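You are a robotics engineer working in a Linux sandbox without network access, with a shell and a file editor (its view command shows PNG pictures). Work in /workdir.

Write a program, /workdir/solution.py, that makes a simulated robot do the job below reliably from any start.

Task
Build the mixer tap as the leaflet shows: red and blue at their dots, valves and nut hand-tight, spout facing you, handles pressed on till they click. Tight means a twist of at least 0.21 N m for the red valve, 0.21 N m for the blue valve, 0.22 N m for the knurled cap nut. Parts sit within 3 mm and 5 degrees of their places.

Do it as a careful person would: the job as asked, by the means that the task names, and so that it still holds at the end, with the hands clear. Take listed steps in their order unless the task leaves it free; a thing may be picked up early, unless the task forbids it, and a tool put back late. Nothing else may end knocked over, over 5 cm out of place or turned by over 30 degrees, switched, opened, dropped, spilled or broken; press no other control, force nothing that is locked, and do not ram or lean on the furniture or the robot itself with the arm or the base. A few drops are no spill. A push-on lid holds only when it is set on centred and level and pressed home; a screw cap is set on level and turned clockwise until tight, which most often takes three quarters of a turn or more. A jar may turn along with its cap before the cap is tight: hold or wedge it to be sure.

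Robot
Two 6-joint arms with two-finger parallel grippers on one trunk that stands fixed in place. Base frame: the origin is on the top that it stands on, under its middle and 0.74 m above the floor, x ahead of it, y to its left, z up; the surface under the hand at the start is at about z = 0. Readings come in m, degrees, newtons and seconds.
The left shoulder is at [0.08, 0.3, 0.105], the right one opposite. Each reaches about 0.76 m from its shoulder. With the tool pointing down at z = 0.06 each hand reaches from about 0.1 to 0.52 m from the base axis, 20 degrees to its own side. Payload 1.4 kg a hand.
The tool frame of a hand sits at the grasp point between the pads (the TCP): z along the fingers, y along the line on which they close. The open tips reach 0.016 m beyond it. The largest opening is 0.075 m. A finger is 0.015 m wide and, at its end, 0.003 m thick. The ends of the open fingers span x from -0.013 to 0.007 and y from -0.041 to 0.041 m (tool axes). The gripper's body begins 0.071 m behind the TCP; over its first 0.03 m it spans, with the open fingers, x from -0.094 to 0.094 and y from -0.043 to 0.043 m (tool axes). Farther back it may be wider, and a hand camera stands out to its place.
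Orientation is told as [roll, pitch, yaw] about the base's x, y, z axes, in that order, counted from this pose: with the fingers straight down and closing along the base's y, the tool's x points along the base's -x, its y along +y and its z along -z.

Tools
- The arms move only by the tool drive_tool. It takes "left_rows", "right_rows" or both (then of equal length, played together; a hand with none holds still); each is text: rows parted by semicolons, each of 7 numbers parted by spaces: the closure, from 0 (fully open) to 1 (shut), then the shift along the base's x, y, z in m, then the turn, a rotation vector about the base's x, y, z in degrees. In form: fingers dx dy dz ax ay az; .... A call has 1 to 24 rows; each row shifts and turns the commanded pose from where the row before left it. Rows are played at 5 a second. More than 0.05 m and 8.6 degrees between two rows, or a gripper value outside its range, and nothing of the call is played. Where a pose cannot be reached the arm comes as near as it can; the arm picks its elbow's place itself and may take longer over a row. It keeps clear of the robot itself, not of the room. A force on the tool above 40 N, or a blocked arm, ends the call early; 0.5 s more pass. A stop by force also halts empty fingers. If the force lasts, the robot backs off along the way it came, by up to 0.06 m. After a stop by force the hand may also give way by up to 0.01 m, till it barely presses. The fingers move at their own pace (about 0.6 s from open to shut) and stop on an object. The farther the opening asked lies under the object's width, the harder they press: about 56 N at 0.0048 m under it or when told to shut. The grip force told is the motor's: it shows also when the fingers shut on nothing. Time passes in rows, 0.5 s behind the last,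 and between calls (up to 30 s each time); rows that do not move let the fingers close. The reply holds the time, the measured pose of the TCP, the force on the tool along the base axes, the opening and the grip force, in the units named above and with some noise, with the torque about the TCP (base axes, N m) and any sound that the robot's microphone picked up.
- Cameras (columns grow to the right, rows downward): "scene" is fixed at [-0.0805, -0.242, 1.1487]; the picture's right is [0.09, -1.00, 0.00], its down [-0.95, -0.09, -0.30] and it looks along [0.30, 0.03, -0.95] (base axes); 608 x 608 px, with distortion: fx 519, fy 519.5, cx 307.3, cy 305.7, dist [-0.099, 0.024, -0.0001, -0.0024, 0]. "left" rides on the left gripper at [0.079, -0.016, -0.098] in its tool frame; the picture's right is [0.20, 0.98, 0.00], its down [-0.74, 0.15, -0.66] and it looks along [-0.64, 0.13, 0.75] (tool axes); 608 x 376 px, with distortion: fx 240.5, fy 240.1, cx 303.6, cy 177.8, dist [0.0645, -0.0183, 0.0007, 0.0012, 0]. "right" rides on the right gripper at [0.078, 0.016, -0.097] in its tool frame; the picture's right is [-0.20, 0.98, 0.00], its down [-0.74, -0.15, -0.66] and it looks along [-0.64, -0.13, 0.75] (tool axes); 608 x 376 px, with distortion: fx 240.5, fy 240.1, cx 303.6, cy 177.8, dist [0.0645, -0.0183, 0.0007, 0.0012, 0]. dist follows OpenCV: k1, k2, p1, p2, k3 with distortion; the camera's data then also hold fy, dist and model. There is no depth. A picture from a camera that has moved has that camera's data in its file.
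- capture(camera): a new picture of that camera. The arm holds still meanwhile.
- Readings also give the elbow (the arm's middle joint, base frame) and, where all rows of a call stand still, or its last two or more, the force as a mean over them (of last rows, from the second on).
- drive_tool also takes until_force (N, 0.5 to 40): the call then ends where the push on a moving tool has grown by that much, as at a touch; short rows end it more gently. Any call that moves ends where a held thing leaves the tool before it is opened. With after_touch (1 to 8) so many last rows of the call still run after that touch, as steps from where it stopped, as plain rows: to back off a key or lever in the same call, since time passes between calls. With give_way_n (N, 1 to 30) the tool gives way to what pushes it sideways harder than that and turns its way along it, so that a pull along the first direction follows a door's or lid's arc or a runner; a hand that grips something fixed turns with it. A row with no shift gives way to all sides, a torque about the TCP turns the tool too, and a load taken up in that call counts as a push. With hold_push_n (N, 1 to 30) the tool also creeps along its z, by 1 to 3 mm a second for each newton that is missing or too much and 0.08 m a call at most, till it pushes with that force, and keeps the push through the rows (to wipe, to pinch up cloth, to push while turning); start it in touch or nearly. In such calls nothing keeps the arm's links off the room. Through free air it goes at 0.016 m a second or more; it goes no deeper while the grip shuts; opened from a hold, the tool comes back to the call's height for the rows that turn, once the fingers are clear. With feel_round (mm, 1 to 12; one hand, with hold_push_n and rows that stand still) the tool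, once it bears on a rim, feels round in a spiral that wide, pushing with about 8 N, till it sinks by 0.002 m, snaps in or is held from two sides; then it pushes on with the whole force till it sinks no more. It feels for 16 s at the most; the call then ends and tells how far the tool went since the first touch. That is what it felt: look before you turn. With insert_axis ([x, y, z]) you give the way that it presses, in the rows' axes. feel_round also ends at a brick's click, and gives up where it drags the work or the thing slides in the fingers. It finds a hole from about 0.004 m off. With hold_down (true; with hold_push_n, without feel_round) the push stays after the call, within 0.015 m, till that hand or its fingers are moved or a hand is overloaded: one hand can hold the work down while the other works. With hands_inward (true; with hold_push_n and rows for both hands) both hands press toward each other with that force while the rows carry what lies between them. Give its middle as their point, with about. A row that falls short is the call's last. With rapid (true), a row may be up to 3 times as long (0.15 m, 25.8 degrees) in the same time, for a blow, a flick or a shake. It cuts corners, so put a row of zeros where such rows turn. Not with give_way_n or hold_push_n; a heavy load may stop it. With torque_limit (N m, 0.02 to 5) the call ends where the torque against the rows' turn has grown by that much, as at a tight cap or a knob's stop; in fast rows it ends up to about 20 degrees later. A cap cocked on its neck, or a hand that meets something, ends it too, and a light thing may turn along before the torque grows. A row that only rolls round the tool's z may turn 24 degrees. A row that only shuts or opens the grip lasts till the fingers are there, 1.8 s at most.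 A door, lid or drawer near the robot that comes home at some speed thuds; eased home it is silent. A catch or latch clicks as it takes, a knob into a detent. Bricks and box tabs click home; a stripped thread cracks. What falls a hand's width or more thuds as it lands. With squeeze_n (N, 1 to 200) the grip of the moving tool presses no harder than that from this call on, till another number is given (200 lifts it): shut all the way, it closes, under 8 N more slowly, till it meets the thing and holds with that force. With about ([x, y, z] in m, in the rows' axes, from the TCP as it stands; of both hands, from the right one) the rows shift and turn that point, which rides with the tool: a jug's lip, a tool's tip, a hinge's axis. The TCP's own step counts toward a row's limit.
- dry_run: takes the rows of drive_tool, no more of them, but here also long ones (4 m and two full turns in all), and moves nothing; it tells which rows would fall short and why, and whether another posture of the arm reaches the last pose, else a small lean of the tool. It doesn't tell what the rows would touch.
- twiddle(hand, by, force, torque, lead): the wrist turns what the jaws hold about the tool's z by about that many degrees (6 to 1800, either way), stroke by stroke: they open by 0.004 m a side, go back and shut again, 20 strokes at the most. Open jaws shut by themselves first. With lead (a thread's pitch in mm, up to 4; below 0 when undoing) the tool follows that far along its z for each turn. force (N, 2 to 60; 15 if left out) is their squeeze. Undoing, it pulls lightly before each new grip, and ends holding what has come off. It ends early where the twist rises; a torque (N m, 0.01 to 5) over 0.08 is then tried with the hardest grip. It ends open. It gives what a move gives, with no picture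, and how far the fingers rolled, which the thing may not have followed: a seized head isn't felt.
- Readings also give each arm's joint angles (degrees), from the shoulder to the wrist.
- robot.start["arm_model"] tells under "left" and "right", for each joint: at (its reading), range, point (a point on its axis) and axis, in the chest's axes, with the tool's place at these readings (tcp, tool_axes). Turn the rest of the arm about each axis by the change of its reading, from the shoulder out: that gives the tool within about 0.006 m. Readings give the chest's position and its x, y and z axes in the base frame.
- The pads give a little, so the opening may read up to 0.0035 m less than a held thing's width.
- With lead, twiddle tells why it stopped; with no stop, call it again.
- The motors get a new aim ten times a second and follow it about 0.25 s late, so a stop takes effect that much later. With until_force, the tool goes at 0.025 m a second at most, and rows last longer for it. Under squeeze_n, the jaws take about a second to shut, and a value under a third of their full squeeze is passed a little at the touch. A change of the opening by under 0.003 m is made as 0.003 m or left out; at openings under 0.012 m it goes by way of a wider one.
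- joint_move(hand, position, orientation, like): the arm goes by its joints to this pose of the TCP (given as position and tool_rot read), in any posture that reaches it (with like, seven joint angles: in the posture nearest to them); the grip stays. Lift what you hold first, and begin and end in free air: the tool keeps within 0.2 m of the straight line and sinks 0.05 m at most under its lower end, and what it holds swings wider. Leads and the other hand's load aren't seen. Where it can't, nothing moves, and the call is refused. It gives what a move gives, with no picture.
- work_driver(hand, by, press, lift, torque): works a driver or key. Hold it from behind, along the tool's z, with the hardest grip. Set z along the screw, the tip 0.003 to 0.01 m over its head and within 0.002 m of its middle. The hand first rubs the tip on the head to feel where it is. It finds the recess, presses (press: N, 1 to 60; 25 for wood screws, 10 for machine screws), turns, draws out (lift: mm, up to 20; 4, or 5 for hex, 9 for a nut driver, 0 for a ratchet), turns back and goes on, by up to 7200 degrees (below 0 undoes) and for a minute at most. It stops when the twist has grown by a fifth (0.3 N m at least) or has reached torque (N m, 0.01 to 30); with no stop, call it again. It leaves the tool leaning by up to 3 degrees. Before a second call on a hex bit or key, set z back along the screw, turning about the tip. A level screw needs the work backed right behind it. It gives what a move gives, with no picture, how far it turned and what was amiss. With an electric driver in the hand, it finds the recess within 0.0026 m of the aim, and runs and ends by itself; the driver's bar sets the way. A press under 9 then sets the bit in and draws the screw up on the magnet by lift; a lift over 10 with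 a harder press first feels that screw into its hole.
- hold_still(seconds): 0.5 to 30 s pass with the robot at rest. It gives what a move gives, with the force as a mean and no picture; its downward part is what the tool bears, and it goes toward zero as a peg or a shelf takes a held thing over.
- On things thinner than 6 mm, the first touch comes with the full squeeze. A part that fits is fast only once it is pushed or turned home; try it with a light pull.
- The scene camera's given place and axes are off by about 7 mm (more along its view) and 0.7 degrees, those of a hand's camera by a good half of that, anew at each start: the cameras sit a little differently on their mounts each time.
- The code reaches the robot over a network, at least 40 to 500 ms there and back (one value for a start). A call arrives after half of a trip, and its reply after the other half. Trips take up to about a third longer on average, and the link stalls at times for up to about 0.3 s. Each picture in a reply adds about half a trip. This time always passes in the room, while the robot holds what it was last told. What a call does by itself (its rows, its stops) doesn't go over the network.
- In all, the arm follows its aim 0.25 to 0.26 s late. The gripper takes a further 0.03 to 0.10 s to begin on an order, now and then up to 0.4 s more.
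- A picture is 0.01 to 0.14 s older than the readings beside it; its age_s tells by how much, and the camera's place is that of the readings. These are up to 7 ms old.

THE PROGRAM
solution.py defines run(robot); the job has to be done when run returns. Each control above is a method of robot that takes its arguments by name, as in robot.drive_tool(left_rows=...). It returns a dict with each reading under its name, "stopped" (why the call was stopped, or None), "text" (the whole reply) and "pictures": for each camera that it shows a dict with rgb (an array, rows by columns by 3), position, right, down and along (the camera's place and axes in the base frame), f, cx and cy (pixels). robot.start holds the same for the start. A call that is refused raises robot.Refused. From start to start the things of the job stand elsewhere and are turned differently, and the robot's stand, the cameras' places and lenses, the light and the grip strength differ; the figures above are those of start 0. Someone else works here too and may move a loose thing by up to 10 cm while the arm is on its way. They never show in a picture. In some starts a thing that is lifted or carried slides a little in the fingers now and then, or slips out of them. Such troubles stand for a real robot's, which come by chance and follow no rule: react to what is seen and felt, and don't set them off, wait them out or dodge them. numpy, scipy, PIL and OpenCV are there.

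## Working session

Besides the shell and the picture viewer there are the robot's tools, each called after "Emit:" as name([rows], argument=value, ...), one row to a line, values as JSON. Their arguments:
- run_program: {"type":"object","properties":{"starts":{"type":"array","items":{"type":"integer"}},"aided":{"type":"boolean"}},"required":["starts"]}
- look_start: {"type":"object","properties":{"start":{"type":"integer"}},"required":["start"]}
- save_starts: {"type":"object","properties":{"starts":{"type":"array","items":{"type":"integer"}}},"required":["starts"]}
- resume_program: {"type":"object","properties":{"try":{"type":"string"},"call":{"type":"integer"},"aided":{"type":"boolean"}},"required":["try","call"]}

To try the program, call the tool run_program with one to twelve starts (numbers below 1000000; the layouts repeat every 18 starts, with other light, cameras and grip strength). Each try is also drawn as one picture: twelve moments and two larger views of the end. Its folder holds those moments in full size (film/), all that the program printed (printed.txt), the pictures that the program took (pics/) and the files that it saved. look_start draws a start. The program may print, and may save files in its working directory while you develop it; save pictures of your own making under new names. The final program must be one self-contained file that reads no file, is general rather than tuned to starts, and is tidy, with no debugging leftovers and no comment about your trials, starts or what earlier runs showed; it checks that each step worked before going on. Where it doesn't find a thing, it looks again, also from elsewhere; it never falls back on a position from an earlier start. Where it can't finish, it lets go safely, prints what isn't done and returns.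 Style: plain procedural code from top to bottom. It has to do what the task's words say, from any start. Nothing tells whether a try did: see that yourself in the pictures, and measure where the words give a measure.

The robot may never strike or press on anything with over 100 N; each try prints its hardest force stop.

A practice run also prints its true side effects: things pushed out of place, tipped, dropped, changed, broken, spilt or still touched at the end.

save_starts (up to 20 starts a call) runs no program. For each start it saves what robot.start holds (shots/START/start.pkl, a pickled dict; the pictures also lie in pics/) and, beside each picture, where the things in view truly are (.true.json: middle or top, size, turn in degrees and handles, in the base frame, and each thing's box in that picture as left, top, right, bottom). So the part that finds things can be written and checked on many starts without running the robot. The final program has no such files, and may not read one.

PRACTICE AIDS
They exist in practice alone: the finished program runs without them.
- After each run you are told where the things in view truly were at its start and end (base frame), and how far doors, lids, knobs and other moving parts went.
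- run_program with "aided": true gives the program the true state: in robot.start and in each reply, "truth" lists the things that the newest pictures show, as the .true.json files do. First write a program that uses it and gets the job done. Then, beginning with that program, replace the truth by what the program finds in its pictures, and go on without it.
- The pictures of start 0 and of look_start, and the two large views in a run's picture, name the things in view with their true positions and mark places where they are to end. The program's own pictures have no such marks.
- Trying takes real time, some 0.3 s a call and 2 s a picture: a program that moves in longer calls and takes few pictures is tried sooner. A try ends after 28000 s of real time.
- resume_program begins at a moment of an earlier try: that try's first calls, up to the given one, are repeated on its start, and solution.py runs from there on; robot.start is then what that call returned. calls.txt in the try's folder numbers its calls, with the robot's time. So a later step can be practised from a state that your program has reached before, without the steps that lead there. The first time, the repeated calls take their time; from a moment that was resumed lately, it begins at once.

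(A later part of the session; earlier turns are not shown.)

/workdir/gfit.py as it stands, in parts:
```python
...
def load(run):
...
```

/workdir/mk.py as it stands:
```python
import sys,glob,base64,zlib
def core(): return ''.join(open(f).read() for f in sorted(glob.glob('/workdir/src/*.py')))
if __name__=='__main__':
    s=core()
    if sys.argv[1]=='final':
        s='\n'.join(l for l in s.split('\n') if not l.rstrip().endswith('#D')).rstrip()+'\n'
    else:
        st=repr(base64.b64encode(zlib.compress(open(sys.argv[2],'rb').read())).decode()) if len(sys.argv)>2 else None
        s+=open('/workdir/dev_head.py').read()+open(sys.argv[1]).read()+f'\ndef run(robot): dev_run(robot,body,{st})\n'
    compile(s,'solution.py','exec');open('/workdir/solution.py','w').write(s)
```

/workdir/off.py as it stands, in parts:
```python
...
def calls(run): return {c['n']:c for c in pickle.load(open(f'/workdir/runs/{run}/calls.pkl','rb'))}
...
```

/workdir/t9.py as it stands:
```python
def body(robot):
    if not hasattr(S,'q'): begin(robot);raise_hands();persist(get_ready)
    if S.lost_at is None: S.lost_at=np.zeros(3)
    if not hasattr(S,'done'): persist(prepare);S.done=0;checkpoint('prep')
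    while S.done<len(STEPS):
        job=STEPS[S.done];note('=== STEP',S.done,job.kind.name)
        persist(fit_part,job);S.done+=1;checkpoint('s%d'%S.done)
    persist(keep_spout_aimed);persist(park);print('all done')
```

View /workdir/v.png

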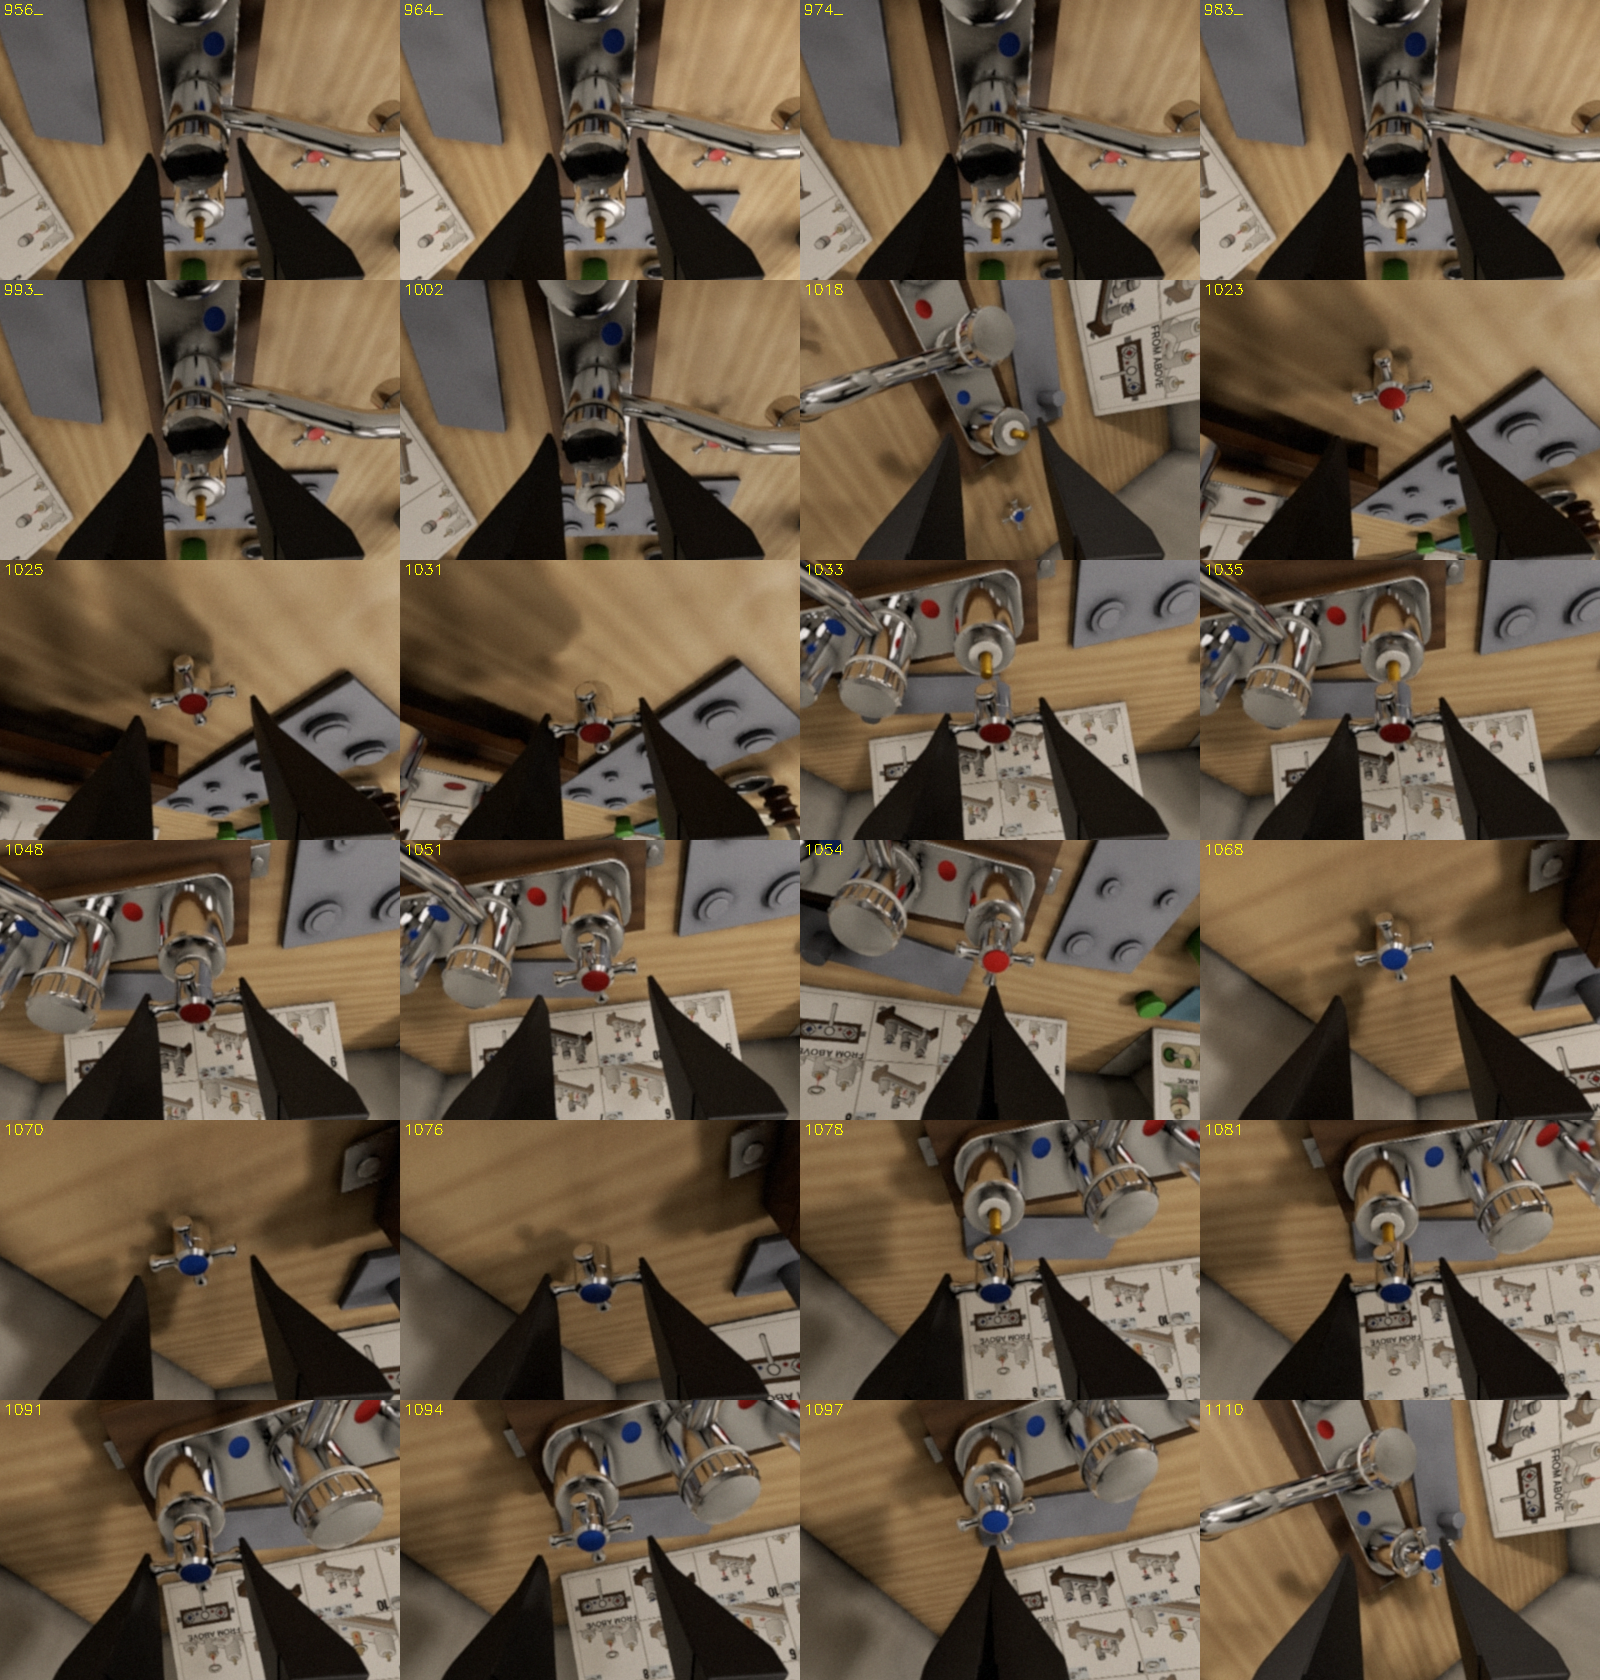

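```bash
cd /workdir && grep -h "twists \[" runs/030_start*/log.txt | sed 's/np.float64//g' | cut -c1-130 | head -40; cat st.py | head -40; grep -il "crack" runs/03*/calls.txt runs/03*/log.txt | head
```

```text
[308] twists [0.0, 0.26, 0.22, 0.38, 0.43, 0.54, 0.65]
[420] twists [0.0, 0.13, 0.41, 0.51, 0.39, 0.6, 0.76]
[972] twists [0.0, 0.18, 0.24, 0.37, 0.39, 0.42, 0.49, 0.61]
[1084] twists [0.0, 0.29, 0.49, 0.54]
[270] twists [0.0, 0.17, 0.15, 0.27, 0.39, 0.74, 0.62]
[372] twists [0.0, 0.11, 0.38, 0.3, 0.37, 0.52, 0.58]
[884] twists [0.0, 0.17, 0.34, 0.37, 0.49, 0.62]
[1007] twists [0.0, 0.11, 0.31, 0.35, 0.61, 0.59]
[297] twists [0.0, 0.12, 0.32, 0.46, 0.61]
[405] twists [0.0, 0.18, 0.36, 0.42, 0.62, 0.64]
[882] twists [0.0, 0.26, 0.34, 0.45, 0.48, 0.79]
[283] twists [0.0, 0.14, 0.44, 0.36, 0.49, 0.59]
[383] twists [0.0, 0.24, 0.33, 0.49, 0.77]
[817] twists [0.0, 0.25, 0.33, 0.5, 0.49]
[366] twists [0.0, 0.27, 0.28, 0.36, 0.6, 0.75]
[463] twists [0.0, 0.11, 0.21, 0.4, 0.4, 0.69, 0.83]
[347] twists [0.0, 0.34, 0.31, 0.47, 0.5]
[450] twists [0.0, 0.3, 0.32, 0.39, 0.68, 0.62]
[938] twists [0.0, 0.21, 0.47, 0.04, 0.34, 0.31, 0.31, 0.62, 0.64]
[358] twists [0.0, 0.27, 0.37, 0.49, 0.53]
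[467] twists [0.0, 0.17, 0.28, 0.4, 0.46, 0.54]
[305] twists [0.0, 0.36, 0.37, 0.51, 0.62]
[417] twists [0.0, 0.12, 0.46, 0.45, 0.71, 0.64]
[850] twists [0.0, 0.19, 0.52, 0.49]
[881] twists [0.0, 0.13, 0.56, 0.5]
[285] twists [0.0, 0.34, 0.35, 0.39, 0.61, 0.63]
[389] twists [0.0, 0.2, 0.36, 0.47, 0.51]
[810] twists [0.0, 0.4, 0.53, 0.63]
[314] twists [0.0, 0.19, 0.31, 0.4, 0.49, 0.58]
[418] twists [0.0, 0.3, 0.23, 0.53, 0.39, 0.53, 0.61]
[891] twists [0.0, 0.22, 0.59, 0.62]
[916] twists [0.0, 0.24, 0.68, 0.63]
import sys,re,glob,numpy as np,collections
D=collections.defaultdict(lambda:collections.defaultdict(list))
for f in sorted(glob.glob(f'runs/{sys.argv[1]}_*/log.txt')):
    st=None;s=f.split('start')[1].split('/')[0];first=True
    for l in open(f):
        num=lambda t:[float(x) for x in re.findall(r'-?\d+\.?\d*(?:e-?\d+)?',t)]
        b=l.split('] ',1)[-1].strip()
        if b.startswith('=== STEP'): st=b[9:];D[st]['pecks'].append(0);first=True
        if st is None: continue
        if b.startswith('peck '): D[st]['pecks'][-1]+=1
        if b.startswith('gripped'): D[st]['open'].append(num(b)[0])
        if b.startswith('HELD') and D[st]['pecks'][-1]==0: v=num(b);D[st]['held'].append((s,np.hypot(v[0],v[1]),v[3],v[4]-v[5]))
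        if b.startswith('TRUE') and first: v=num(b);first=False;D[st]['true'].append('%s:%d/%d'%(s,v[2],v[6]))
for st,d in D.items():
    h=np.array([x[1:] for x in d['held']]).reshape(-1,3)
    print(st,'pecks',*d['pecks'],'| open %.1f-%.1f'%(min(d['open']+[99]),max(d['open']+[0])),'| xy err med %.1f max %.1f depth %.1f tilt sd %.1f'%(np.median(h[:,0]),h[:,0].max(),np.median(h[:,1]),h[:,2].std()) if len(h) else '','|',*d['true'])
```

```bash
cd /workdir && cat > tw.py <<'EOF'
import sys,re,glob,numpy as np
num=lambda t:[float(x) for x in re.findall(r'-?\d+\.?\d*(?:e-?\d+)?',t)]
for f in sorted(glob.glob(f'runs/{sys.argv[1]}_*/log.txt')):
    free=[];st=''
    for l in open(f):
        b=l.split('] ',1)[-1].strip().replace('np.float64','')
        if b.startswith('=== STEP'): st=b[9:];free=[]
        if b.startswith('twists ['): tw=num(b)
        if b.startswith('stroke '):
            v=num(b)
            if 'False' in b: free.append(v[4])
            else: print(f.split('start')[1][:3],st[:12].ljust(12),'free',np.round(free[-5:],2),'max',max(tw),'last',tw[-2:],'net %.2f'%(max(tw)-np.median(free[-4:]) if free else 9));
EOF
python tw.py 030; python - <<'EOF'
import pickle
L=pickle.load(open('/workdir/runs/030_start56/calls.pkl','rb')) if True else 0
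for l in L[::-1]:
    t=l['reply'].get('truth')
    if t and any('valve' in str(x.get('name','')) and 'shroud' not in str(x.get('name','')) for x in t):
        print([x for x in t if 'valve' in x['name'] or 'nut' in x['name']][:3]);break
EOF
```

```text
40/ 2 red valve  free [0.09 0.08 0.06 0.03 0.09] max 0.65 last [0.54, 0.65] net 0.58
40/ 3 blue valve free [0.07 0.07 0.06 0.06 0.11] max 0.76 last [0.6, 0.76] net 0.70
40/ 11 nut       free [0.03 0.   0.08 0.08 0.11] max 0.61 last [0.49, 0.61] net 0.53
40/ 13 blue hand free [] max 0.54 last [0.49, 0.54] net 9.00
41/ 2 red valve  free [0.06 0.09 0.07 0.07 0.12] max 0.74 last [0.74, 0.62] net 0.66
41/ 3 blue valve free [0.01 0.07 0.05 0.   0.11] max 0.58 last [0.52, 0.58] net 0.52
41/ 11 nut       free [ 0.03  0.09  0.07 -0.03  0.11] max 0.62 last [0.49, 0.62] net 0.54
41/ 13 blue hand free [] max 0.61 last [0.61, 0.59] net 9.00
42/ 2 red valve  free [0.06 0.06 0.06 0.07 0.19] max 0.61 last [0.46, 0.61] net 0.54
42/ 3 blue valve free [0.03 0.04 0.06 0.05 0.2 ] max 0.64 last [0.62, 0.64] net 0.58
42/ 11 nut       free [0.06 0.1  0.06 0.06 0.1 ] max 0.79 last [0.48, 0.79] net 0.71
44/ 2 red valve  free [0.05 0.06 0.03 0.01 0.04] max 0.59 last [0.49, 0.59] net 0.55
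44/ 3 blue valve free [0.08 0.07 0.02 0.05 0.15] max 0.77 last [0.49, 0.77] net 0.71
44/ 11 nut       free [ 0.03  0.05  0.08 -0.01  0.08] max 0.5 last [0.5, 0.49] net 0.43
45/ 2 red valve  free [0.05 0.03 0.05 0.06 0.05] max 0.75 last [0.6, 0.75] net 0.70
45/ 3 blue valve free [0.07 0.02 0.05 0.06 0.11] max 0.83 last [0.69, 0.83] net 0.77
46/ 2 red valve  free [0.06 0.04 0.05 0.08 0.11] max 0.5 last [0.47, 0.5] net 0.43
46/ 3 blue valve free [0.04 0.06 0.01 0.05 0.1 ] max 0.68 last [0.68, 0.62] net 0.62
46/ 11 nut       free [0.   0.07 0.06 0.06 0.08] max 0.64 last [0.62, 0.64] net 0.57
47/ 2 red valve  free [0.06 0.02 0.07 0.01 0.1 ] max 0.53 last [0.49, 0.53] net 0.49
47/ 3 blue valve free [ 0.    0.05  0.05  0.05 -0.01] max 0.54 last [0.46, 0.54] net 0.49
48/ 2 red valve  free [ 0.1   0.08  0.05 -0.02  0.07] max 0.62 last [0.51, 0.62] net 0.56
48/ 3 blue valve free [0.08 0.09 0.04 0.06 0.1 ] max 0.71 last [0.71, 0.64] net 0.64
48/ 11 nut       free [0.08 0.1  0.07 0.08 0.14] max 0.52 last [0.52, 0.49] net 0.43
48/ 11 nut       free [0.08 0.1  0.07 0.08 0.14] max 0.56 last [0.56, 0.5] net 0.47
49/ 2 red valve  free [0.05 0.06 0.01 0.09 0.07] max 0.63 last [0.61, 0.63] net 0.56
49/ 3 blue valve free [0.06 0.06 0.09 0.03 0.13] max 0.51 last [0.47, 0.51] net 0.43
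49/ 11 nut       free [0.09 0.07 0.06 0.03 0.12] max 0.63 last [0.53, 0.63] net 0.56
54/ 2 red valve  free [0.06 0.1  0.08 0.03 0.11] max 0.58 last [0.49, 0.58] net 0.49
54/ 3 blue valve free [0.07 0.06 0.07 0.06 0.01] max 0.61 last [0.53, 0.61] net 0.55
54/ 11 nut       free [0.06 0.07 0.07 0.08 0.47] max 0.62 last [0.59, 0.62] net 0.54
54/ 11 nut       free [0.06 0.07 0.07 0.08 0.47] max 0.68 last [0.68, 0.63] net 0.60Traceback (most recent call last):
  File "<stdin>", line 2, in <module>
FileNotFoundError: [Errno 2] No such file or directory: '/workdir/runs/030_start56/calls.pkl'
```

```bash
cd /workdir && python mk.py t9.py
```

```text
(no output)
```

Emit:
run_program(starts=[200,201,202,203,204,205,206,207,216,217,210,213], aided=true)

```text
start 200: the program ran to its end; ended at 1619 s after 1027 calls; force stops 0; side effects: none; picture: runs/036_start200/film.png
truly, at the start (base frame, m): black sealing washer middle [0.264, 0.015, 0.021], turned -90.0 degrees; valve shroud middle [0.27, -0.444, 0.023], turned 35.0 degrees; small white ring middle [0.399, 0.015, 0.02], turned -90.0 degrees; large white ring middle [0.464, 0.015, 0.02], turned -90.0 degrees; black sealing washer middle [0.264, -0.049, 0.021], turned -90.0 degrees; valve shroud middle [0.427, -0.479, 0.023], turned 150.0 degrees; small white ring middle [0.399, -0.049, 0.02], turned -90.0 degrees; large white ring middle [0.464, -0.049, 0.02], turned -90.0 degrees; swivel spout middle [0.459, -0.318, 0.045], turned 167.0 degrees; red valve middle [0.345, -0.021, 0.026], turned 138.0 degrees; red-capped handle middle [0.182, -0.413, 0.014], turned 89.0 degrees; blue valve middle [0.274, -0.098, 0.016], turned -76.0 degrees; blue-capped handle middle [0.347, -0.552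, 0.014], turned 76.0 degrees; juicer stand middle [0.348, 0.375, 0.058], turned -90.0 degrees; white thrust washer middle [0.478, 0.34, 0.02], turned -90.0 degrees; grey spout rest middle [0.461, -0.309, 0.023], turned -103.0 degrees
truly, at the end (base frame, m): valve shroud middle [0.348, -0.326, 0.086], turned 54.0 degrees; small white ring middle [0.348, -0.174, 0.112], turned -99.0 degrees; large white ring middle [0.349, -0.25, 0.116], turned -118.0 degrees; valve shroud middle [0.348, -0.174, 0.086], turned -161.0 degrees; small white ring middle [0.348, -0.327, 0.112], turned -128.0 degrees; large white ring middle [0.348, -0.25, 0.065], turned -110.0 degrees; swivel spout middle [0.293, -0.249, 0.103], turned -92.0 degrees; red-capped handle middle [0.348, -0.174, 0.128], turned -178.0 degrees; blue-capped handle middle [0.348, -0.326, 0.128], turned -180.0 degrees; knurled cap nut middle [0.348, -0.25, 0.129], turned 139.0 degrees; juicer stand middle [0.348, 0.375, 0.058], turned -90.0 degrees; white thrust washer middle [0.478, 0.34, 0.02], turned -90.0 degrees; orange sealing ring middle [0.478, 0.415, 0.02], turned -90.0 degrees; blue draining board middle [0.478, 0.3, 0.014], turned -90.0 degrees; crank middle [0.478, 0.229, 0.039], turned -90.0 degrees; clear juice cup middle [0.368, 0.185, 0.026], turned -90.0 degrees
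Trouble: the spout sits badly in the fingers
Trouble: the arm was stopped on its way
all done
calls 1027 real 2317 cpu 195

start 201: the program ran to its end; ended at 1314 s after 921 calls; force stops 0; side effects: none; picture: runs/036_start201/film.png
truly, at the start (base frame, m): black sealing washer middle [0.242, 0.116, 0.021], turned -91.0 degrees; valve shroud middle [0.316, -0.382, 0.023], turned 13.0 degrees; small white ring middle [0.377, 0.114, 0.02], turned -91.0 degrees; large white ring middle [0.442, 0.113, 0.02], turned -91.0 degrees; black sealing washer middle [0.241, 0.052, 0.021], turned -91.0 degrees; small white ring middle [0.376, 0.05, 0.02], turned -91.0 degrees; large white ring middle [0.441, 0.049, 0.02], turned -91.0 degrees; swivel spout middle [0.448, -0.2, 0.045], turned -176.0 degrees; red valve middle [0.309, 0.115, 0.041], turned -91.0 degrees; red-capped handle middle [0.235, -0.188, 0.014], turned 89.0 degrees; blue valve middle [0.429, -0.025, 0.016], turned -161.0 degrees; blue-capped handle middle [0.452, -0.427, 0.014], turned 50.0 degrees; knurled cap nut middle [0.211, -0.35, 0.011], turned 90.0 degrees; clear juice cup middle [0.368, 0.285, 0.026], turned -90.0 degrees; crank middle [0.478, 0.329, 0.039], turned -90.0 degrees; green pulp cup middle [0.368, 0.198, 0.026], turned -90.0 degrees
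truly, at the end (base frame, m): valve shroud middle [0.349, -0.074, 0.086], turned 74.0 degrees; small white ring middle [0.348, -0.226, 0.112], turned -133.0 degrees; large white ring middle [0.349, -0.15, 0.116], turned -121.0 degrees; valve shroud middle [0.348, -0.226, 0.086], turned -164.0 degrees; small white ring middle [0.348, -0.074, 0.112], turned -93.0 degrees; large white ring middle [0.348, -0.15, 0.065], turned -102.0 degrees; swivel spout middle [0.293, -0.149, 0.103], turned -92.0 degrees; red-capped handle middle [0.348, -0.074, 0.128], turned 0.0 degrees; blue-capped handle middle [0.348, -0.226, 0.128], turned 92.0 degrees; knurled cap nut middle [0.348, -0.15, 0.129], turned 145.0 degrees; clear juice cup middle [0.368, 0.285, 0.026], turned -90.0 degrees; juicer stand middle [0.348, 0.475, 0.058], turned -90.0 degrees; brown auger middle [0.253, 0.29, 0.048], turned -90.0 degrees; crank middle [0.478, 0.329, 0.039], turned -90.0 degrees; white thrust washer middle [0.478, 0.44, 0.02], turned -90.0 degrees; blue draining board middle [0.478, 0.4, 0.014], turned -90.0 degrees
all done
calls 921 real 1994 cpu 105

start 202: the program ran to its end; ended at 1510 s after 993 calls; force stops 0; side effects: none; picture: runs/036_start202/film.png
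truly, at the start (base frame, m): black sealing washer middle [0.26, 0.122, 0.021], turned -91.0 degrees; valve shroud middle [0.176, -0.354, 0.023], turned 92.0 degrees; small white ring middle [0.395, 0.119, 0.02], turned -91.0 degrees; large white ring middle [0.46, 0.117, 0.02], turned -91.0 degrees; black sealing washer middle [0.259, 0.058, 0.021], turned -91.0 degrees; valve shroud middle [0.258, -0.364, 0.023], turned -134.0 degrees; small white ring middle [0.394, 0.055, 0.02], turned -91.0 degrees; large white ring middle [0.459, 0.053, 0.02], turned -91.0 degrees; swivel spout middle [0.458, -0.244, 0.045], turned -178.0 degrees; red valve middle [0.327, 0.12, 0.041], turned -91.0 degrees; red-capped handle middle [0.273, -0.222, 0.014], turned 36.0 degrees; blue valve middle [0.431, -0.025, 0.016], turned -160.0 degrees; blue-capped handle middle [0.348, -0.344, 0.014], turned 144.0 degrees; knurled cap nut middle [0.255, -0.135, 0.011], turned 129.0 degrees; clear juice cup middle [0.368, 0.285, 0.026], turned -90.0 degrees; crank middle [0.478, 0.329, 0.039], turned -90.0 degrees
truly, at the end (base frame, m): valve shroud middle [0.349, -0.226, 0.086], turned 172.0 degrees; small white ring middle [0.348, -0.225, 0.112], turned 133.0 degrees; large white ring middle [0.349, -0.15, 0.116], turned -118.0 degrees; valve shroud middle [0.348, -0.074, 0.086], turned -102.0 degrees; small white ring middle [0.348, -0.074, 0.112], turned -101.0 degrees; large white ring middle [0.348, -0.15, 0.065], turned -124.0 degrees; swivel spout middle [0.294, -0.15, 0.103], turned -90.0 degrees; red-capped handle middle [0.348, -0.074, 0.128], turned 2.0 degrees; blue-capped handle middle [0.348, -0.226, 0.128], turned 180.0 degrees; knurled cap nut middle [0.348, -0.15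, 0.129], turned 69.0 degrees; clear juice cup middle [0.368, 0.285, 0.026], turned -90.0 degrees; juicer stand middle [0.348, 0.475, 0.058], turned -90.0 degrees; brown auger middle [0.253, 0.29, 0.048], turned -90.0 degrees; crank middle [0.478, 0.329, 0.039], turned -90.0 degrees; white thrust washer middle [0.478, 0.44, 0.02], turned -90.0 degrees; blue draining board middle [0.478, 0.4, 0.014], turned -90.0 degrees
Trouble: the small ring sits badly in the fingers
Trouble: the arm was stopped on its way
all done
calls 993 real 2120 cpu 116

start 203: the program ran to its end; ended at 1510 s after 918 calls; force stops 0; side effects: none; picture: runs/036_start203/film.png
truly, at the start (base frame, m): black sealing washer middle [0.258, 0.022, 0.021], turned -90.0 degrees; valve shroud middle [0.278, -0.28, 0.023], turned -153.0 degrees; small white ring middle [0.393, 0.022, 0.02], turned -90.0 degrees; large white ring middle [0.458, 0.022, 0.02], turned -90.0 degrees; black sealing washer middle [0.258, -0.042, 0.021], turned -90.0 degrees; valve shroud middle [0.189, -0.559, 0.023], turned -125.0 degrees; small white ring middle [0.393, -0.042, 0.02], turned -90.0 degrees; large white ring middle [0.458, -0.042, 0.02], turned -90.0 degrees; swivel spout middle [0.464, -0.339, 0.045], turned -171.0 degrees; red valve middle [0.313, 0.07, 0.016], turned 91.0 degrees; red-capped handle middle [0.261, -0.403, 0.014], turned 79.0 degrees; blue valve middle [0.362, -0.097, 0.016], turned -20.0 degrees; blue-capped handle middle [0.268, -0.483, 0.014], turned 106.0 degrees; knurled cap nut middle [0.113, -0.495, 0.011], turned -124.0 degrees; juicer stand middle [0.348, 0.375, 0.058], turned -90.0 degrees; white thrust washer middle [0.478, 0.34, 0.02],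 turned -90.0 degrees
truly, at the end (base frame, m): valve shroud middle [0.348, -0.174, 0.086], turned -122.0 degrees; small white ring middle [0.348, -0.326, 0.112], turned -139.0 degrees; large white ring middle [0.349, -0.25, 0.116], turned -125.0 degrees; valve shroud middle [0.348, -0.326, 0.086], turned -39.0 degrees; small white ring middle [0.348, -0.173, 0.112], turned -101.0 degrees; large white ring middle [0.348, -0.25, 0.065], turned -110.0 degrees; swivel spout middle [0.294, -0.25, 0.103], turned -91.0 degrees; red-capped handle middle [0.348, -0.174, 0.128], turned 92.0 degrees; blue-capped handle middle [0.348, -0.326, 0.128], turned -178.0 degrees; knurled cap nut middle [0.348, -0.25, 0.129], turned 12.0 degrees; juicer stand middle [0.348, 0.375, 0.058], turned -90.0 degrees; white thrust washer middle [0.478, 0.34, 0.02], turned -90.0 degrees; orange sealing ring middle [0.478, 0.415, 0.02], turned -90.0 degrees; blue draining board middle [0.478, 0.3, 0.014], turned -90.0 degrees; crank middle [0.478, 0.229, 0.039], turned -90.0 degrees; steel strainer middle [0.238, 0.535, 0.031], turned -90.0 degrees
all done
calls 918 real 2098 cpu 97

start 204: the program ran to its end; ended at 1878 s after 1081 calls; force stops 0; side effects: none; picture: runs/036_start204/film.png
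truly, at the start (base frame, m): black sealing washer middle [0.258, 0.022, 0.021], turned -90.0 degrees; valve shroud middle [0.222, -0.406, 0.023], turned -24.0 degrees; small white ring middle [0.393, 0.022, 0.02], turned -90.0 degrees; large white ring middle [0.458, 0.022, 0.02], turned -90.0 degrees; black sealing washer middle [0.258, -0.042, 0.021], turned -90.0 degrees; valve shroud middle [0.237, -0.184, 0.023], turned 123.0 degrees; small white ring middle [0.393, -0.042, 0.02], turned -90.0 degrees; large white ring middle [0.458, -0.042, 0.02], turned -90.0 degrees; swivel spout middle [0.48, -0.305, 0.045], turned -177.0 degrees; red valve middle [0.322, -0.099, 0.016], turned -34.0 degrees; red-capped handle middle [0.34, -0.445, 0.014], turned -132.0 degrees; blue valve middle [0.429, -0.119, 0.016], turned 150.0 degrees; blue-capped handle middle [0.152, -0.514, 0.014], turned -52.0 degrees; knurled cap nut middle [0.151, -0.365, 0.011], turned -101.0 degrees; juicer stand middle [0.348, 0.375, 0.058], turned -90.0 degrees; white thrust washer middle [0.478, 0.34, 0.02], turned -90.0 degrees
truly, at the end (base frame, m): valve shroud middle [0.348, -0.325, 0.086], turned -53.0 degrees; small white ring middle [0.348, -0.326, 0.112], turned -139.0 degrees; large white ring middle [0.349, -0.25, 0.116], turned -135.0 degrees; valve shroud middle [0.349, -0.174, 0.086], turned 144.0 degrees; swivel spout middle [0.294, -0.248, 0.103], turned -92.0 degrees; red-capped handle middle [0.348, -0.174, 0.128], turned -88.0 degrees; blue-capped handle middle [0.348, -0.326, 0.128], turned -2.0 degrees; knurled cap nut middle [0.348, -0.25, 0.129], turned -35.0 degrees; juicer stand middle [0.348, 0.375, 0.058], turned -90.0 degrees; white thrust washer middle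 [0.478, 0.34, 0.02], turned -90.0 degrees; orange sealing ring middle [0.478, 0.415, 0.02], turned -90.0 degrees; blue draining board middle [0.478, 0.3, 0.014], turned -90.0 degrees; crank middle [0.478, 0.229, 0.039], turned -90.0 degrees; steel strainer middle [0.238, 0.535, 0.031], turned -90.0 degrees; clear juice cup middle [0.368, 0.185, 0.026], turned -90.0 degrees; brown auger middle [0.253, 0.19, 0.048], turned -90.0 degrees
Trouble: the blue handle did not go into its place
Trouble: the blue handle is no longer where it was
all done
calls 1081 real 2499 cpu 127

start 205: the program ran to its end; ended at 1396 s after 1040 calls; force stops 0; side effects: none; picture: runs/036_start205/film.png
truly, at the start (base frame, m): black sealing washer middle [0.222, 0.101, 0.021], turned -94.0 degrees; valve shroud middle [0.523, -0.432, 0.023], turned 132.0 degrees; small white ring middle [0.356, 0.091, 0.02], turned -94.0 degrees; large white ring middle [0.421, 0.086, 0.02], turned -94.0 degrees; black sealing washer middle [0.217, 0.037, 0.021], turned -94.0 degrees; valve shroud middle [0.201, -0.251, 0.023], turned 112.0 degrees; small white ring middle [0.352, 0.027, 0.02], turned -94.0 degrees; large white ring middle [0.416, 0.022, 0.02], turned -94.0 degrees; swivel spout middle [0.435, -0.228, 0.045], turned 176.0 degrees; red valve middle [0.28, 0.146, 0.016], turned 179.0 degrees; red-capped handle middle [0.413, -0.376, 0.014], turned 52.0 degrees; blue valve middle [0.292, 0.062, 0.025], turned -27.0 degrees; blue-capped handle middle [0.253, -0.445, 0.014], turned -106.0 degrees; knurled cap nut middle [0.241, -0.368, 0.011], turned 92.0 degrees; clear juice cup middle [0.368, 0.285, 0.026], turned -90.0 degrees; crank middle [0.478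, 0.329, 0.039], turned -90.0 degrees
truly, at the end (base frame, m): valve shroud middle [0.348, -0.073, 0.086], turned 173.0 degrees; small white ring middle [0.348, -0.226, 0.112], turned -124.0 degrees; large white ring middle [0.349, -0.15, 0.116], turned -129.0 degrees; valve shroud middle [0.348, -0.226, 0.086], turned 132.0 degrees; small white ring middle [0.348, -0.074, 0.112], turned -74.0 degrees; large white ring middle [0.348, -0.15, 0.065], turned -96.0 degrees; swivel spout middle [0.293, -0.15, 0.103], turned -91.0 degrees; red-capped handle middle [0.348, -0.074, 0.128], turned 90.0 degrees; blue-capped handle middle [0.348, -0.226, 0.128], turned 2.0 degrees; knurled cap nut middle [0.348, -0.15, 0.129], turned 127.0 degrees; juicer stand middle [0.348, 0.475, 0.058], turned -90.0 degrees; clear juice cup middle [0.368, 0.285, 0.026], turned -90.0 degrees; brown auger middle [0.253, 0.29, 0.048], turned -90.0 degrees; crank middle [0.478, 0.329, 0.039], turned -90.0 degrees; white thrust washer middle [0.478, 0.44, 0.02], turned -90.0 degrees; blue draining board middle [0.478, 0.4, 0.014], turned -90.0 degrees
Trouble: the red valve is no longer where it was
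Trouble: the red handle is no longer where it was
all done
calls 1040 real 2056 cpu 118

start 206: the program ran to its end; ended at 1821 s after 1075 calls; force stops 0; side effects: none; picture: runs/036_start206/film.png
truly, at the start (base frame, m): black sealing washer middle [0.258, 0.122, 0.021], turned -90.0 degrees; valve shroud middle [0.187, -0.341, 0.023], turned -73.0 degrees; small white ring middle [0.393, 0.122, 0.02], turned -90.0 degrees; large white ring middle [0.458, 0.122, 0.02], turned -90.0 degrees; black sealing washer middle [0.258, 0.058, 0.021], turned -90.0 degrees; valve shroud middle [0.441, -0.382, 0.023], turned 28.0 degrees; small white ring middle [0.393, 0.058, 0.02], turned -90.0 degrees; large white ring middle [0.458, 0.058, 0.02], turned -90.0 degrees; swivel spout middle [0.448, -0.215, 0.045], turned 174.0 degrees; red valve middle [0.325, 0.122, 0.041], turned -90.0 degrees; red-capped handle middle [0.289, -0.343, 0.014], turned 24.0 degrees; blue valve middle [0.365, -0.004, 0.016], turned 2.0 degrees; blue-capped handle middle [0.288, -0.448, 0.014], turned 27.0 degrees; knurled cap nut middle [0.237, -0.259, 0.011], turned -135.0 degrees; clear juice cup middle [0.368, 0.285, 0.026], turned -90.0 degrees; crank middle [0.478, 0.329, 0.039], turned -90.0 degrees
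truly, at the end (base frame, m): valve shroud middle [0.348, -0.225, 0.086], turned -94.0 degrees; small white ring middle [0.346, -0.217, 0.12], turned 70.0 degrees; large white ring middle [0.457, 0.122, 0.02], turned -90.0 degrees; valve shroud middle [0.349, -0.074, 0.086], turned 81.0 degrees; small white ring middle [0.348, -0.074, 0.112], turned -100.0 degrees; large white ring middle [0.457, 0.058, 0.02], turned -90.0 degrees; swivel spout middle [0.448, -0.215, 0.045], turned 174.0 degrees; red valve middle [0.348, -0.074, 0.101], turned -126.0 degrees; red-capped handle middle [0.289, -0.343, 0.014], turned 24.0 degrees; blue valve middle [0.348, -0.226, 0.101], turned -136.0 degrees; knurled cap nut middle [0.237, -0.259, 0.011], turned -135.0 degrees; grey spout rest middle [0.449, -0.205, 0.023], turned -96.0 degrees; juicer stand middle [0.348, 0.475, 0.058], turned -90.0 degrees; clear juice cup middle [0.368, 0.285, 0.026], turned -90.0 degrees; crank middle [0.478, 0.329, 0.039], turned -90.0 degrees; brown auger middle [0.253, 0.29, 0.048], turned -90.0 degrees
Trouble: the small ring slipped out of the fingers
Trouble: the small ring slid in the fingers
Trouble: the small ring was not found
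Trouble: the small ring does not sit in its place
Trouble: the small ring was not found
Trouble: the small ring does not sit in its place
Trouble: the small ring was not found
Trouble: the small ring does not sit in its place
Trouble: the small ring was not found
Trouble: the small ring does not sit in its place
Traceback (most recent call last):
  File "solution.py", line 2322, in dev_run
    try: body(spy)
         ~~~~^^^^^
  File "solution.py", line 2353, in body
    persist(fit_part,job);S.done+=1;checkpoint('s%d'%S.done)
    ~~~~~~~^^^^^^^^^^^^^^
  File "solution.py", line 2241, in persist
    raise Failed("it went wrong too often")
<run_path>.Failed: it went wrong too often

calls 1075 real 2325 cpu 165

start 207: the program ran to its end; ended at 1398 s after 949 calls; force stops 0; side effects: none; picture: runs/036_start207/film.png
truly, at the start (base frame, m): black sealing washer middle [0.214, 0.164, 0.021], turned -88.0 degrees; valve shroud middle [0.176, -0.259, 0.023], turned 141.0 degrees; small white ring middle [0.349, 0.168, 0.02], turned -88.0 degrees; large white ring middle [0.413, 0.17, 0.02], turned -88.0 degrees; black sealing washer middle [0.216, 0.1, 0.021], turned -88.0 degrees; valve shroud middle [0.426, -0.314, 0.023], turned 57.0 degrees; small white ring middle [0.35, 0.104, 0.02], turned -88.0 degrees; large white ring middle [0.415, 0.106, 0.02], turned -88.0 degrees; swivel spout middle [0.418, -0.123, 0.045], turned 177.0 degrees; red valve middle [0.3, 0.12, 0.025], turned 87.0 degrees; red-capped handle middle [0.348, -0.303, 0.014], turned 106.0 degrees; blue valve middle [0.331, 0.059, 0.016], turned -123.0 degrees; blue-capped handle middle [0.251, -0.379, 0.014], turned -167.0 degrees; knurled cap nut middle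 [0.205, -0.132, 0.011], turned -93.0 degrees; crank middle [0.428, 0.379, 0.039], turned -90.0 degrees; green pusher middle [0.428, 0.245, 0.016], turned -90.0 degrees
truly, at the end (base frame, m): valve shroud middle [0.298, -0.175, 0.086], turned 70.0 degrees; small white ring middle [0.297, -0.176, 0.112], turned -118.0 degrees; large white ring middle [0.298, -0.1, 0.116], turned -111.0 degrees; valve shroud middle [0.299, -0.024, 0.086], turned 102.0 degrees; small white ring middle [0.298, -0.024, 0.112], turned -89.0 degrees; large white ring middle [0.298, -0.1, 0.065], turned -91.0 degrees; swivel spout middle [0.243, -0.1, 0.103], turned -91.0 degrees; red-capped handle middle [0.298, -0.024, 0.128], turned 178.0 degrees; blue valve middle [0.298, -0.176, 0.101], turned -127.0 degrees; blue-capped handle middle [0.298, -0.176, 0.128], turned -177.0 degrees; knurled cap nut middle [0.298, -0.1, 0.129], turned -138.0 degrees; crank middle [0.428, 0.379, 0.039], turned -90.0 degrees; clear juice cup middle [0.318, 0.335, 0.026], turned -90.0 degrees; green pulp cup middle [0.318, 0.248, 0.026], turned -90.0 degrees; brown auger middle [0.203, 0.34, 0.048], turned -90.0 degrees; blue draining board middle [0.428, 0.45, 0.014], turned -90.0 degrees
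all done
calls 949 real 2052 cpu 105

start 216: the program ran to its end; ended at 2632 s after 1693 calls; force stops 0; side effects: none; picture: runs/036_start216/film.png
truly, at the start (base frame, m): black sealing washer middle [0.177, -0.08, 0.021], turned -90.0 degrees; valve shroud middle [0.466, -0.595, 0.023], turned -164.0 degrees; small white ring middle [0.312, -0.079, 0.02], turned -90.0 degrees; large white ring middle [0.377, -0.079, 0.02], turned -90.0 degrees; black sealing washer middle [0.177, -0.144, 0.021], turned -90.0 degrees; valve shroud middle [0.074, -0.463, 0.023], turned -50.0 degrees; small white ring middle [0.312, -0.143, 0.02], turned -90.0 degrees; large white ring middle [0.377, -0.143, 0.02], turned -90.0 degrees; swivel spout middle [0.473, -0.322, 0.045], turned -170.0 degrees; red valve middle [0.323, -0.198, 0.016], turned 157.0 degrees; red-capped handle middle [0.351, -0.595, 0.014], turned -111.0 degrees; blue valve middle [0.256, -0.206, 0.016], turned -8.0 degrees; blue-capped handle middle [0.215, -0.669, 0.014], turned 140.0 degrees; knurled cap nut middle [0.258, -0.518, 0.011], turned 77.0 degrees; juicer stand middle [0.348, 0.275, 0.058], turned -90.0 degrees; orange sealing ring middle [0.478, 0.315, 0.02], turned -90.0 degrees
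truly, at the end (base frame, m): valve shroud middle [0.348, -0.274, 0.086], turned -117.0 degrees; small white ring middle [0.347, -0.274, 0.112], turned -129.0 degrees; large white ring middle [0.348, -0.35, 0.117], turned -128.0 degrees; valve shroud middle [0.348, -0.426, 0.086], turned 81.0 degrees; small white ring middle [0.348, -0.425, 0.112], turned -178.0 degrees; large white ring middle [0.348, -0.35, 0.065], turned -129.0 degrees; swivel spout middle [0.293, -0.35, 0.102], turned -90.0 degrees; red valve middle [0.348, -0.274, 0.101], turned -142.0 degrees; red-capped handle middle [0.351, -0.595, 0.014], turned -111.0 degrees; blue valve middle [0.348, -0.426, 0.101], turned -156.0 degrees; blue-capped handle middle [0.215, -0.669, 0.014], turned 140.0 degrees; knurled cap nut middle [0.258, -0.518, 0.011], turned 77.0 degrees; grey spout rest middle [0.471, -0.312, 0.023], turned -80.0 degrees; leaflet middle [0.637, -0.323, 0.133], turned -89.0 degrees; juicer stand middle [0.348, 0.275, 0.058], turned -90.0 degrees; steel strainer middle [0.238, 0.435, 0.031], turned -90.0 degrees
Trouble: the nut is no longer where it was
Trouble: the fingers did not shut on the nut as they should
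Trouble: the fingers did not shut on the nut as they should
Trouble: the nut is no longer where it was
Trouble: the nut is no longer where it was
Trouble: the fingers did not shut on the nut as they should
Trouble: the nut can't be taken where it is
Trouble: the nut is no longer where it was
Trouble: the nut was not found
Trouble: the nut does not sit in its place
Trouble: the nut is no longer where it was
Trouble: the nut was not found
Trouble: the nut does not sit in its place
Trouble: the fingers did not shut on the nut as they should
Trouble: the nut is no longer where it was
Traceback (most recent call last):
  File "solution.py", line 2322, in dev_run
    try: body(spy)
         ~~~~^^^^^
  File "solution.py", line 2353, in body
    persist(fit_part,job);S.done+=1;checkpoint('s%d'%S.done)
    ~~~~~~~^^^^^^^^^^^^^^
  File "solution.py", line 2241, in persist
    raise Failed("it went wrong too often")
<run_path>.Failed: it went wrong too often

calls 1693 real 3522 cpu 521

start 217: the program ran to its end; ended at 1377 s after 992 calls; force stops 0; side effects: none; picture: runs/036_start217/film.png
truly, at the start (base frame, m): black sealing washer middle [0.201, 0.002, 0.021], turned -89.0 degrees; valve shroud middle [0.447, -0.485, 0.023], turned -67.0 degrees; small white ring middle [0.336, 0.005, 0.02], turned -89.0 degrees; large white ring middle [0.401, 0.007, 0.02], turned -89.0 degrees; black sealing washer middle [0.203, -0.062, 0.021], turned -89.0 degrees; valve shroud middle [0.113, -0.45, 0.023], turned 116.0 degrees; small white ring middle [0.338, -0.059, 0.02], turned -89.0 degrees; large white ring middle [0.403, -0.057, 0.02], turned -89.0 degrees; swivel spout middle [0.442, -0.274, 0.023], turned 69.0 degrees; red valve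 middle [0.15, -0.027, 0.016], turned -147.0 degrees; red-capped handle middle [0.234, -0.242, 0.014], turned -84.0 degrees; blue valve middle [0.178, -0.112, 0.016], turned -88.0 degrees; blue-capped handle middle [0.351, -0.475, 0.014], turned -10.0 degrees; knurled cap nut middle [0.227, -0.439, 0.011], turned 75.0 degrees; juicer stand middle [0.348, 0.375, 0.058], turned -90.0 degrees; white thrust washer middle [0.478, 0.34, 0.02], turned -90.0 degrees
truly, at the end (base frame, m): valve shroud middle [0.348, -0.174, 0.086], turned -17.0 degrees; large white ring middle [0.348, -0.251, 0.116], turned -112.0 degrees; valve shroud middle [0.348, -0.325, 0.086], turned -143.0 degrees; small white ring middle [0.349, -0.326, 0.112], turned -137.0 degrees; large white ring middle [0.348, -0.25, 0.065], turned -136.0 degrees; swivel spout middle [0.293, -0.249, 0.103], turned -92.0 degrees; red-capped handle middle [0.348, -0.174, 0.128], turned -88.0 degrees; blue-capped handle middle [0.348, -0.326, 0.128], turned 3.0 degrees; knurled cap nut middle [0.348, -0.25, 0.129], turned 108.0 degrees; juicer stand middle [0.348, 0.375, 0.058], turned -90.0 degrees; white thrust washer middle [0.478, 0.34, 0.02], turned -90.0 degrees; orange sealing ring middle [0.478, 0.415, 0.02], turned -90.0 degrees; blue draining board middle [0.478, 0.3, 0.014], turned -90.0 degrees; crank middle [0.478, 0.229, 0.039], turned -90.0 degrees; clear juice cup middle [0.368, 0.185, 0.026], turned -90.0 degrees; brown auger middle [0.253, 0.19, 0.048], turned -90.0 degrees
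all done
calls 992 real 2301 cpu 233

start 210: the program ran to its end; ended at 1355 s after 968 calls; force stops 0; side effects: none; picture: runs/036_start210/film.png
truly, at the start (base frame, m): black sealing washer middle [0.208, 0.172, 0.021], turned -90.0 degrees; valve shroud middle [0.178, 0.004, 0.023], turned -151.0 degrees; small white ring middle [0.343, 0.172, 0.02], turned -90.0 degrees; large white ring middle [0.408, 0.172, 0.02], turned -90.0 degrees; black sealing washer middle [0.208, 0.108, 0.021], turned -90.0 degrees; valve shroud middle [0.373, -0.285, 0.023], turned 164.0 degrees; small white ring middle [0.343, 0.108, 0.02], turned -90.0 degrees; large white ring middle [0.408, 0.108, 0.02], turned -90.0 degrees; swivel spout middle [0.409, -0.111, 0.045], turned -176.0 degrees; red valve middle [0.275, 0.172, 0.041], turned -90.0 degrees; red-capped handle middle [0.16, -0.141, 0.014], turned 6.0 degrees; blue valve middle [0.353, 0.049, 0.016], turned -172.0 degrees; blue-capped handle middle [0.293, -0.338, 0.014], turned -126.0 degrees; knurled cap nut middle [0.173, -0.321, 0.011], turned 120.0 degrees; crank middle [0.428, 0.379, 0.039], turned -90.0 degrees; green pusher middle [0.428, 0.245, 0.016], turned -90.0 degrees
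truly, at the end (base frame, m): valve shroud middle [0.298, -0.175, 0.086], turned 171.0 degrees; small white ring middle [0.299, -0.176, 0.112], turned -134.0 degrees; large white ring middle [0.299, -0.1, 0.116], turned -103.0 degrees; valve shroud middle [0.298, -0.024, 0.086], turned -148.0 degrees; small white ring middle [0.298, -0.023, 0.112], turned -89.0 degrees; large white ring middle [0.298, -0.1, 0.065], turned -91.0 degrees; swivel spout middle [0.243, -0.099, 0.103], turned -92.0 degrees; red-capped handle middle [0.298, -0.024, 0.128], turned 0.0 degrees; blue-capped handle middle [0.298, -0.176, 0.128], turned -90.0 degrees; knurled cap nut middle [0.298, -0.1, 0.129], turned -169.0 degrees; crank middle [0.428, 0.379, 0.039], turned -90.0 degrees; clear juice cup middle [0.318, 0.335, 0.026], turned -90.0 degrees; green pulp cup middle [0.318, 0.248, 0.026], turned -90.0 degrees; brown auger middle [0.203, 0.34, 0.048], turned -90.0 degrees; blue draining board middle [0.428, 0.45, 0.014], turned -90.0 degrees; white thrust washer middle [0.428, 0.49, 0.02], turned -90.0 degrees
all done
calls 968 real 2006 cpu 101

start 213: the program ran to its end; ended at 1642 s after 1034 calls; force stops 0; side effects: none; picture: runs/036_start213/film.png
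truly, at the start (base frame, m): black sealing washer middle [0.185, -0.154, 0.021], turned -73.0 degrees; valve shroud middle [0.403, -0.561, 0.023], turned 138.0 degrees; small white ring middle [0.315, -0.113, 0.02], turned -71.0 degrees; large white ring middle [0.376, -0.094, 0.02], turned -73.0 degrees; black sealing washer middle [0.205, -0.215, 0.021], turned -73.0 degrees; valve shroud middle [0.229, -0.625, 0.023], turned 164.0 degrees; small white ring middle [0.333, -0.175, 0.02], turned -73.0 degrees; large white ring middle [0.395, -0.155, 0.02], turned -73.0 degrees; swivel spout middle [0.43, -0.386, 0.045], turned -170.0 degrees; red valve middle [0.296, -0.139, 0.025], turned 14.0 degrees; red-capped handle middle [0.26, -0.456, 0.014], turned 12.0 degrees; blue valve middle [0.255, -0.259, 0.016], turned 47.0 degrees; blue-capped handle middle [0.152, -0.451, 0.014], turned -118.0 degrees; knurled cap nut middle [0.123, -0.546, 0.011], turned 106.0 degrees; juicer stand middle [0.348, 0.275, 0.058], turned -90.0 degrees; orange sealing ring middle [0.478, 0.315, 0.02], turned -90.0 degrees
truly, at the end (base frame, m): valve shroud middle [0.347, -0.274, 0.086], turned 177.0 degrees; small white ring middle [0.348, -0.426, 0.112], turned -125.0 degrees; large white ring middle [0.349, -0.35, 0.116], turned -105.0 degrees; valve shroud middle [0.348, -0.426, 0.086], turned -157.0 degrees; small white ring middle [0.348, -0.273, 0.112], turned -106.0 degrees; large white ring middle [0.348, -0.35, 0.065], turned -104.0 degrees; swivel spout middle [0.294, -0.351, 0.103], turned -90.0 degrees; red-capped handle middle [0.348, -0.274, 0.128], turned 3.0 degrees; blue-capped handle middle [0.348, -0.426, 0.128], turned -87.0 degrees; knurled cap nut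 middle [0.348, -0.35, 0.129], turned 137.0 degrees; juicer stand middle [0.348, 0.275, 0.058], turned -90.0 degrees; steel strainer middle [0.238, 0.435, 0.031], turned -90.0 degrees; orange sealing ring middle [0.478, 0.315, 0.02], turned -90.0 degrees; grey parts board middle [0.29, -0.155, 0.011], turned -73.0 degrees; green wiper cage middle [0.248, 0.54, 0.026], turned -90.0 degrees; white thrust washer middle [0.478, 0.24, 0.02], turned -90.0 degrees
Trouble: the red valve was not gripped
Trouble: the nut sits badly in the fingers
all done
calls 1034 real 2344 cpu 110
```

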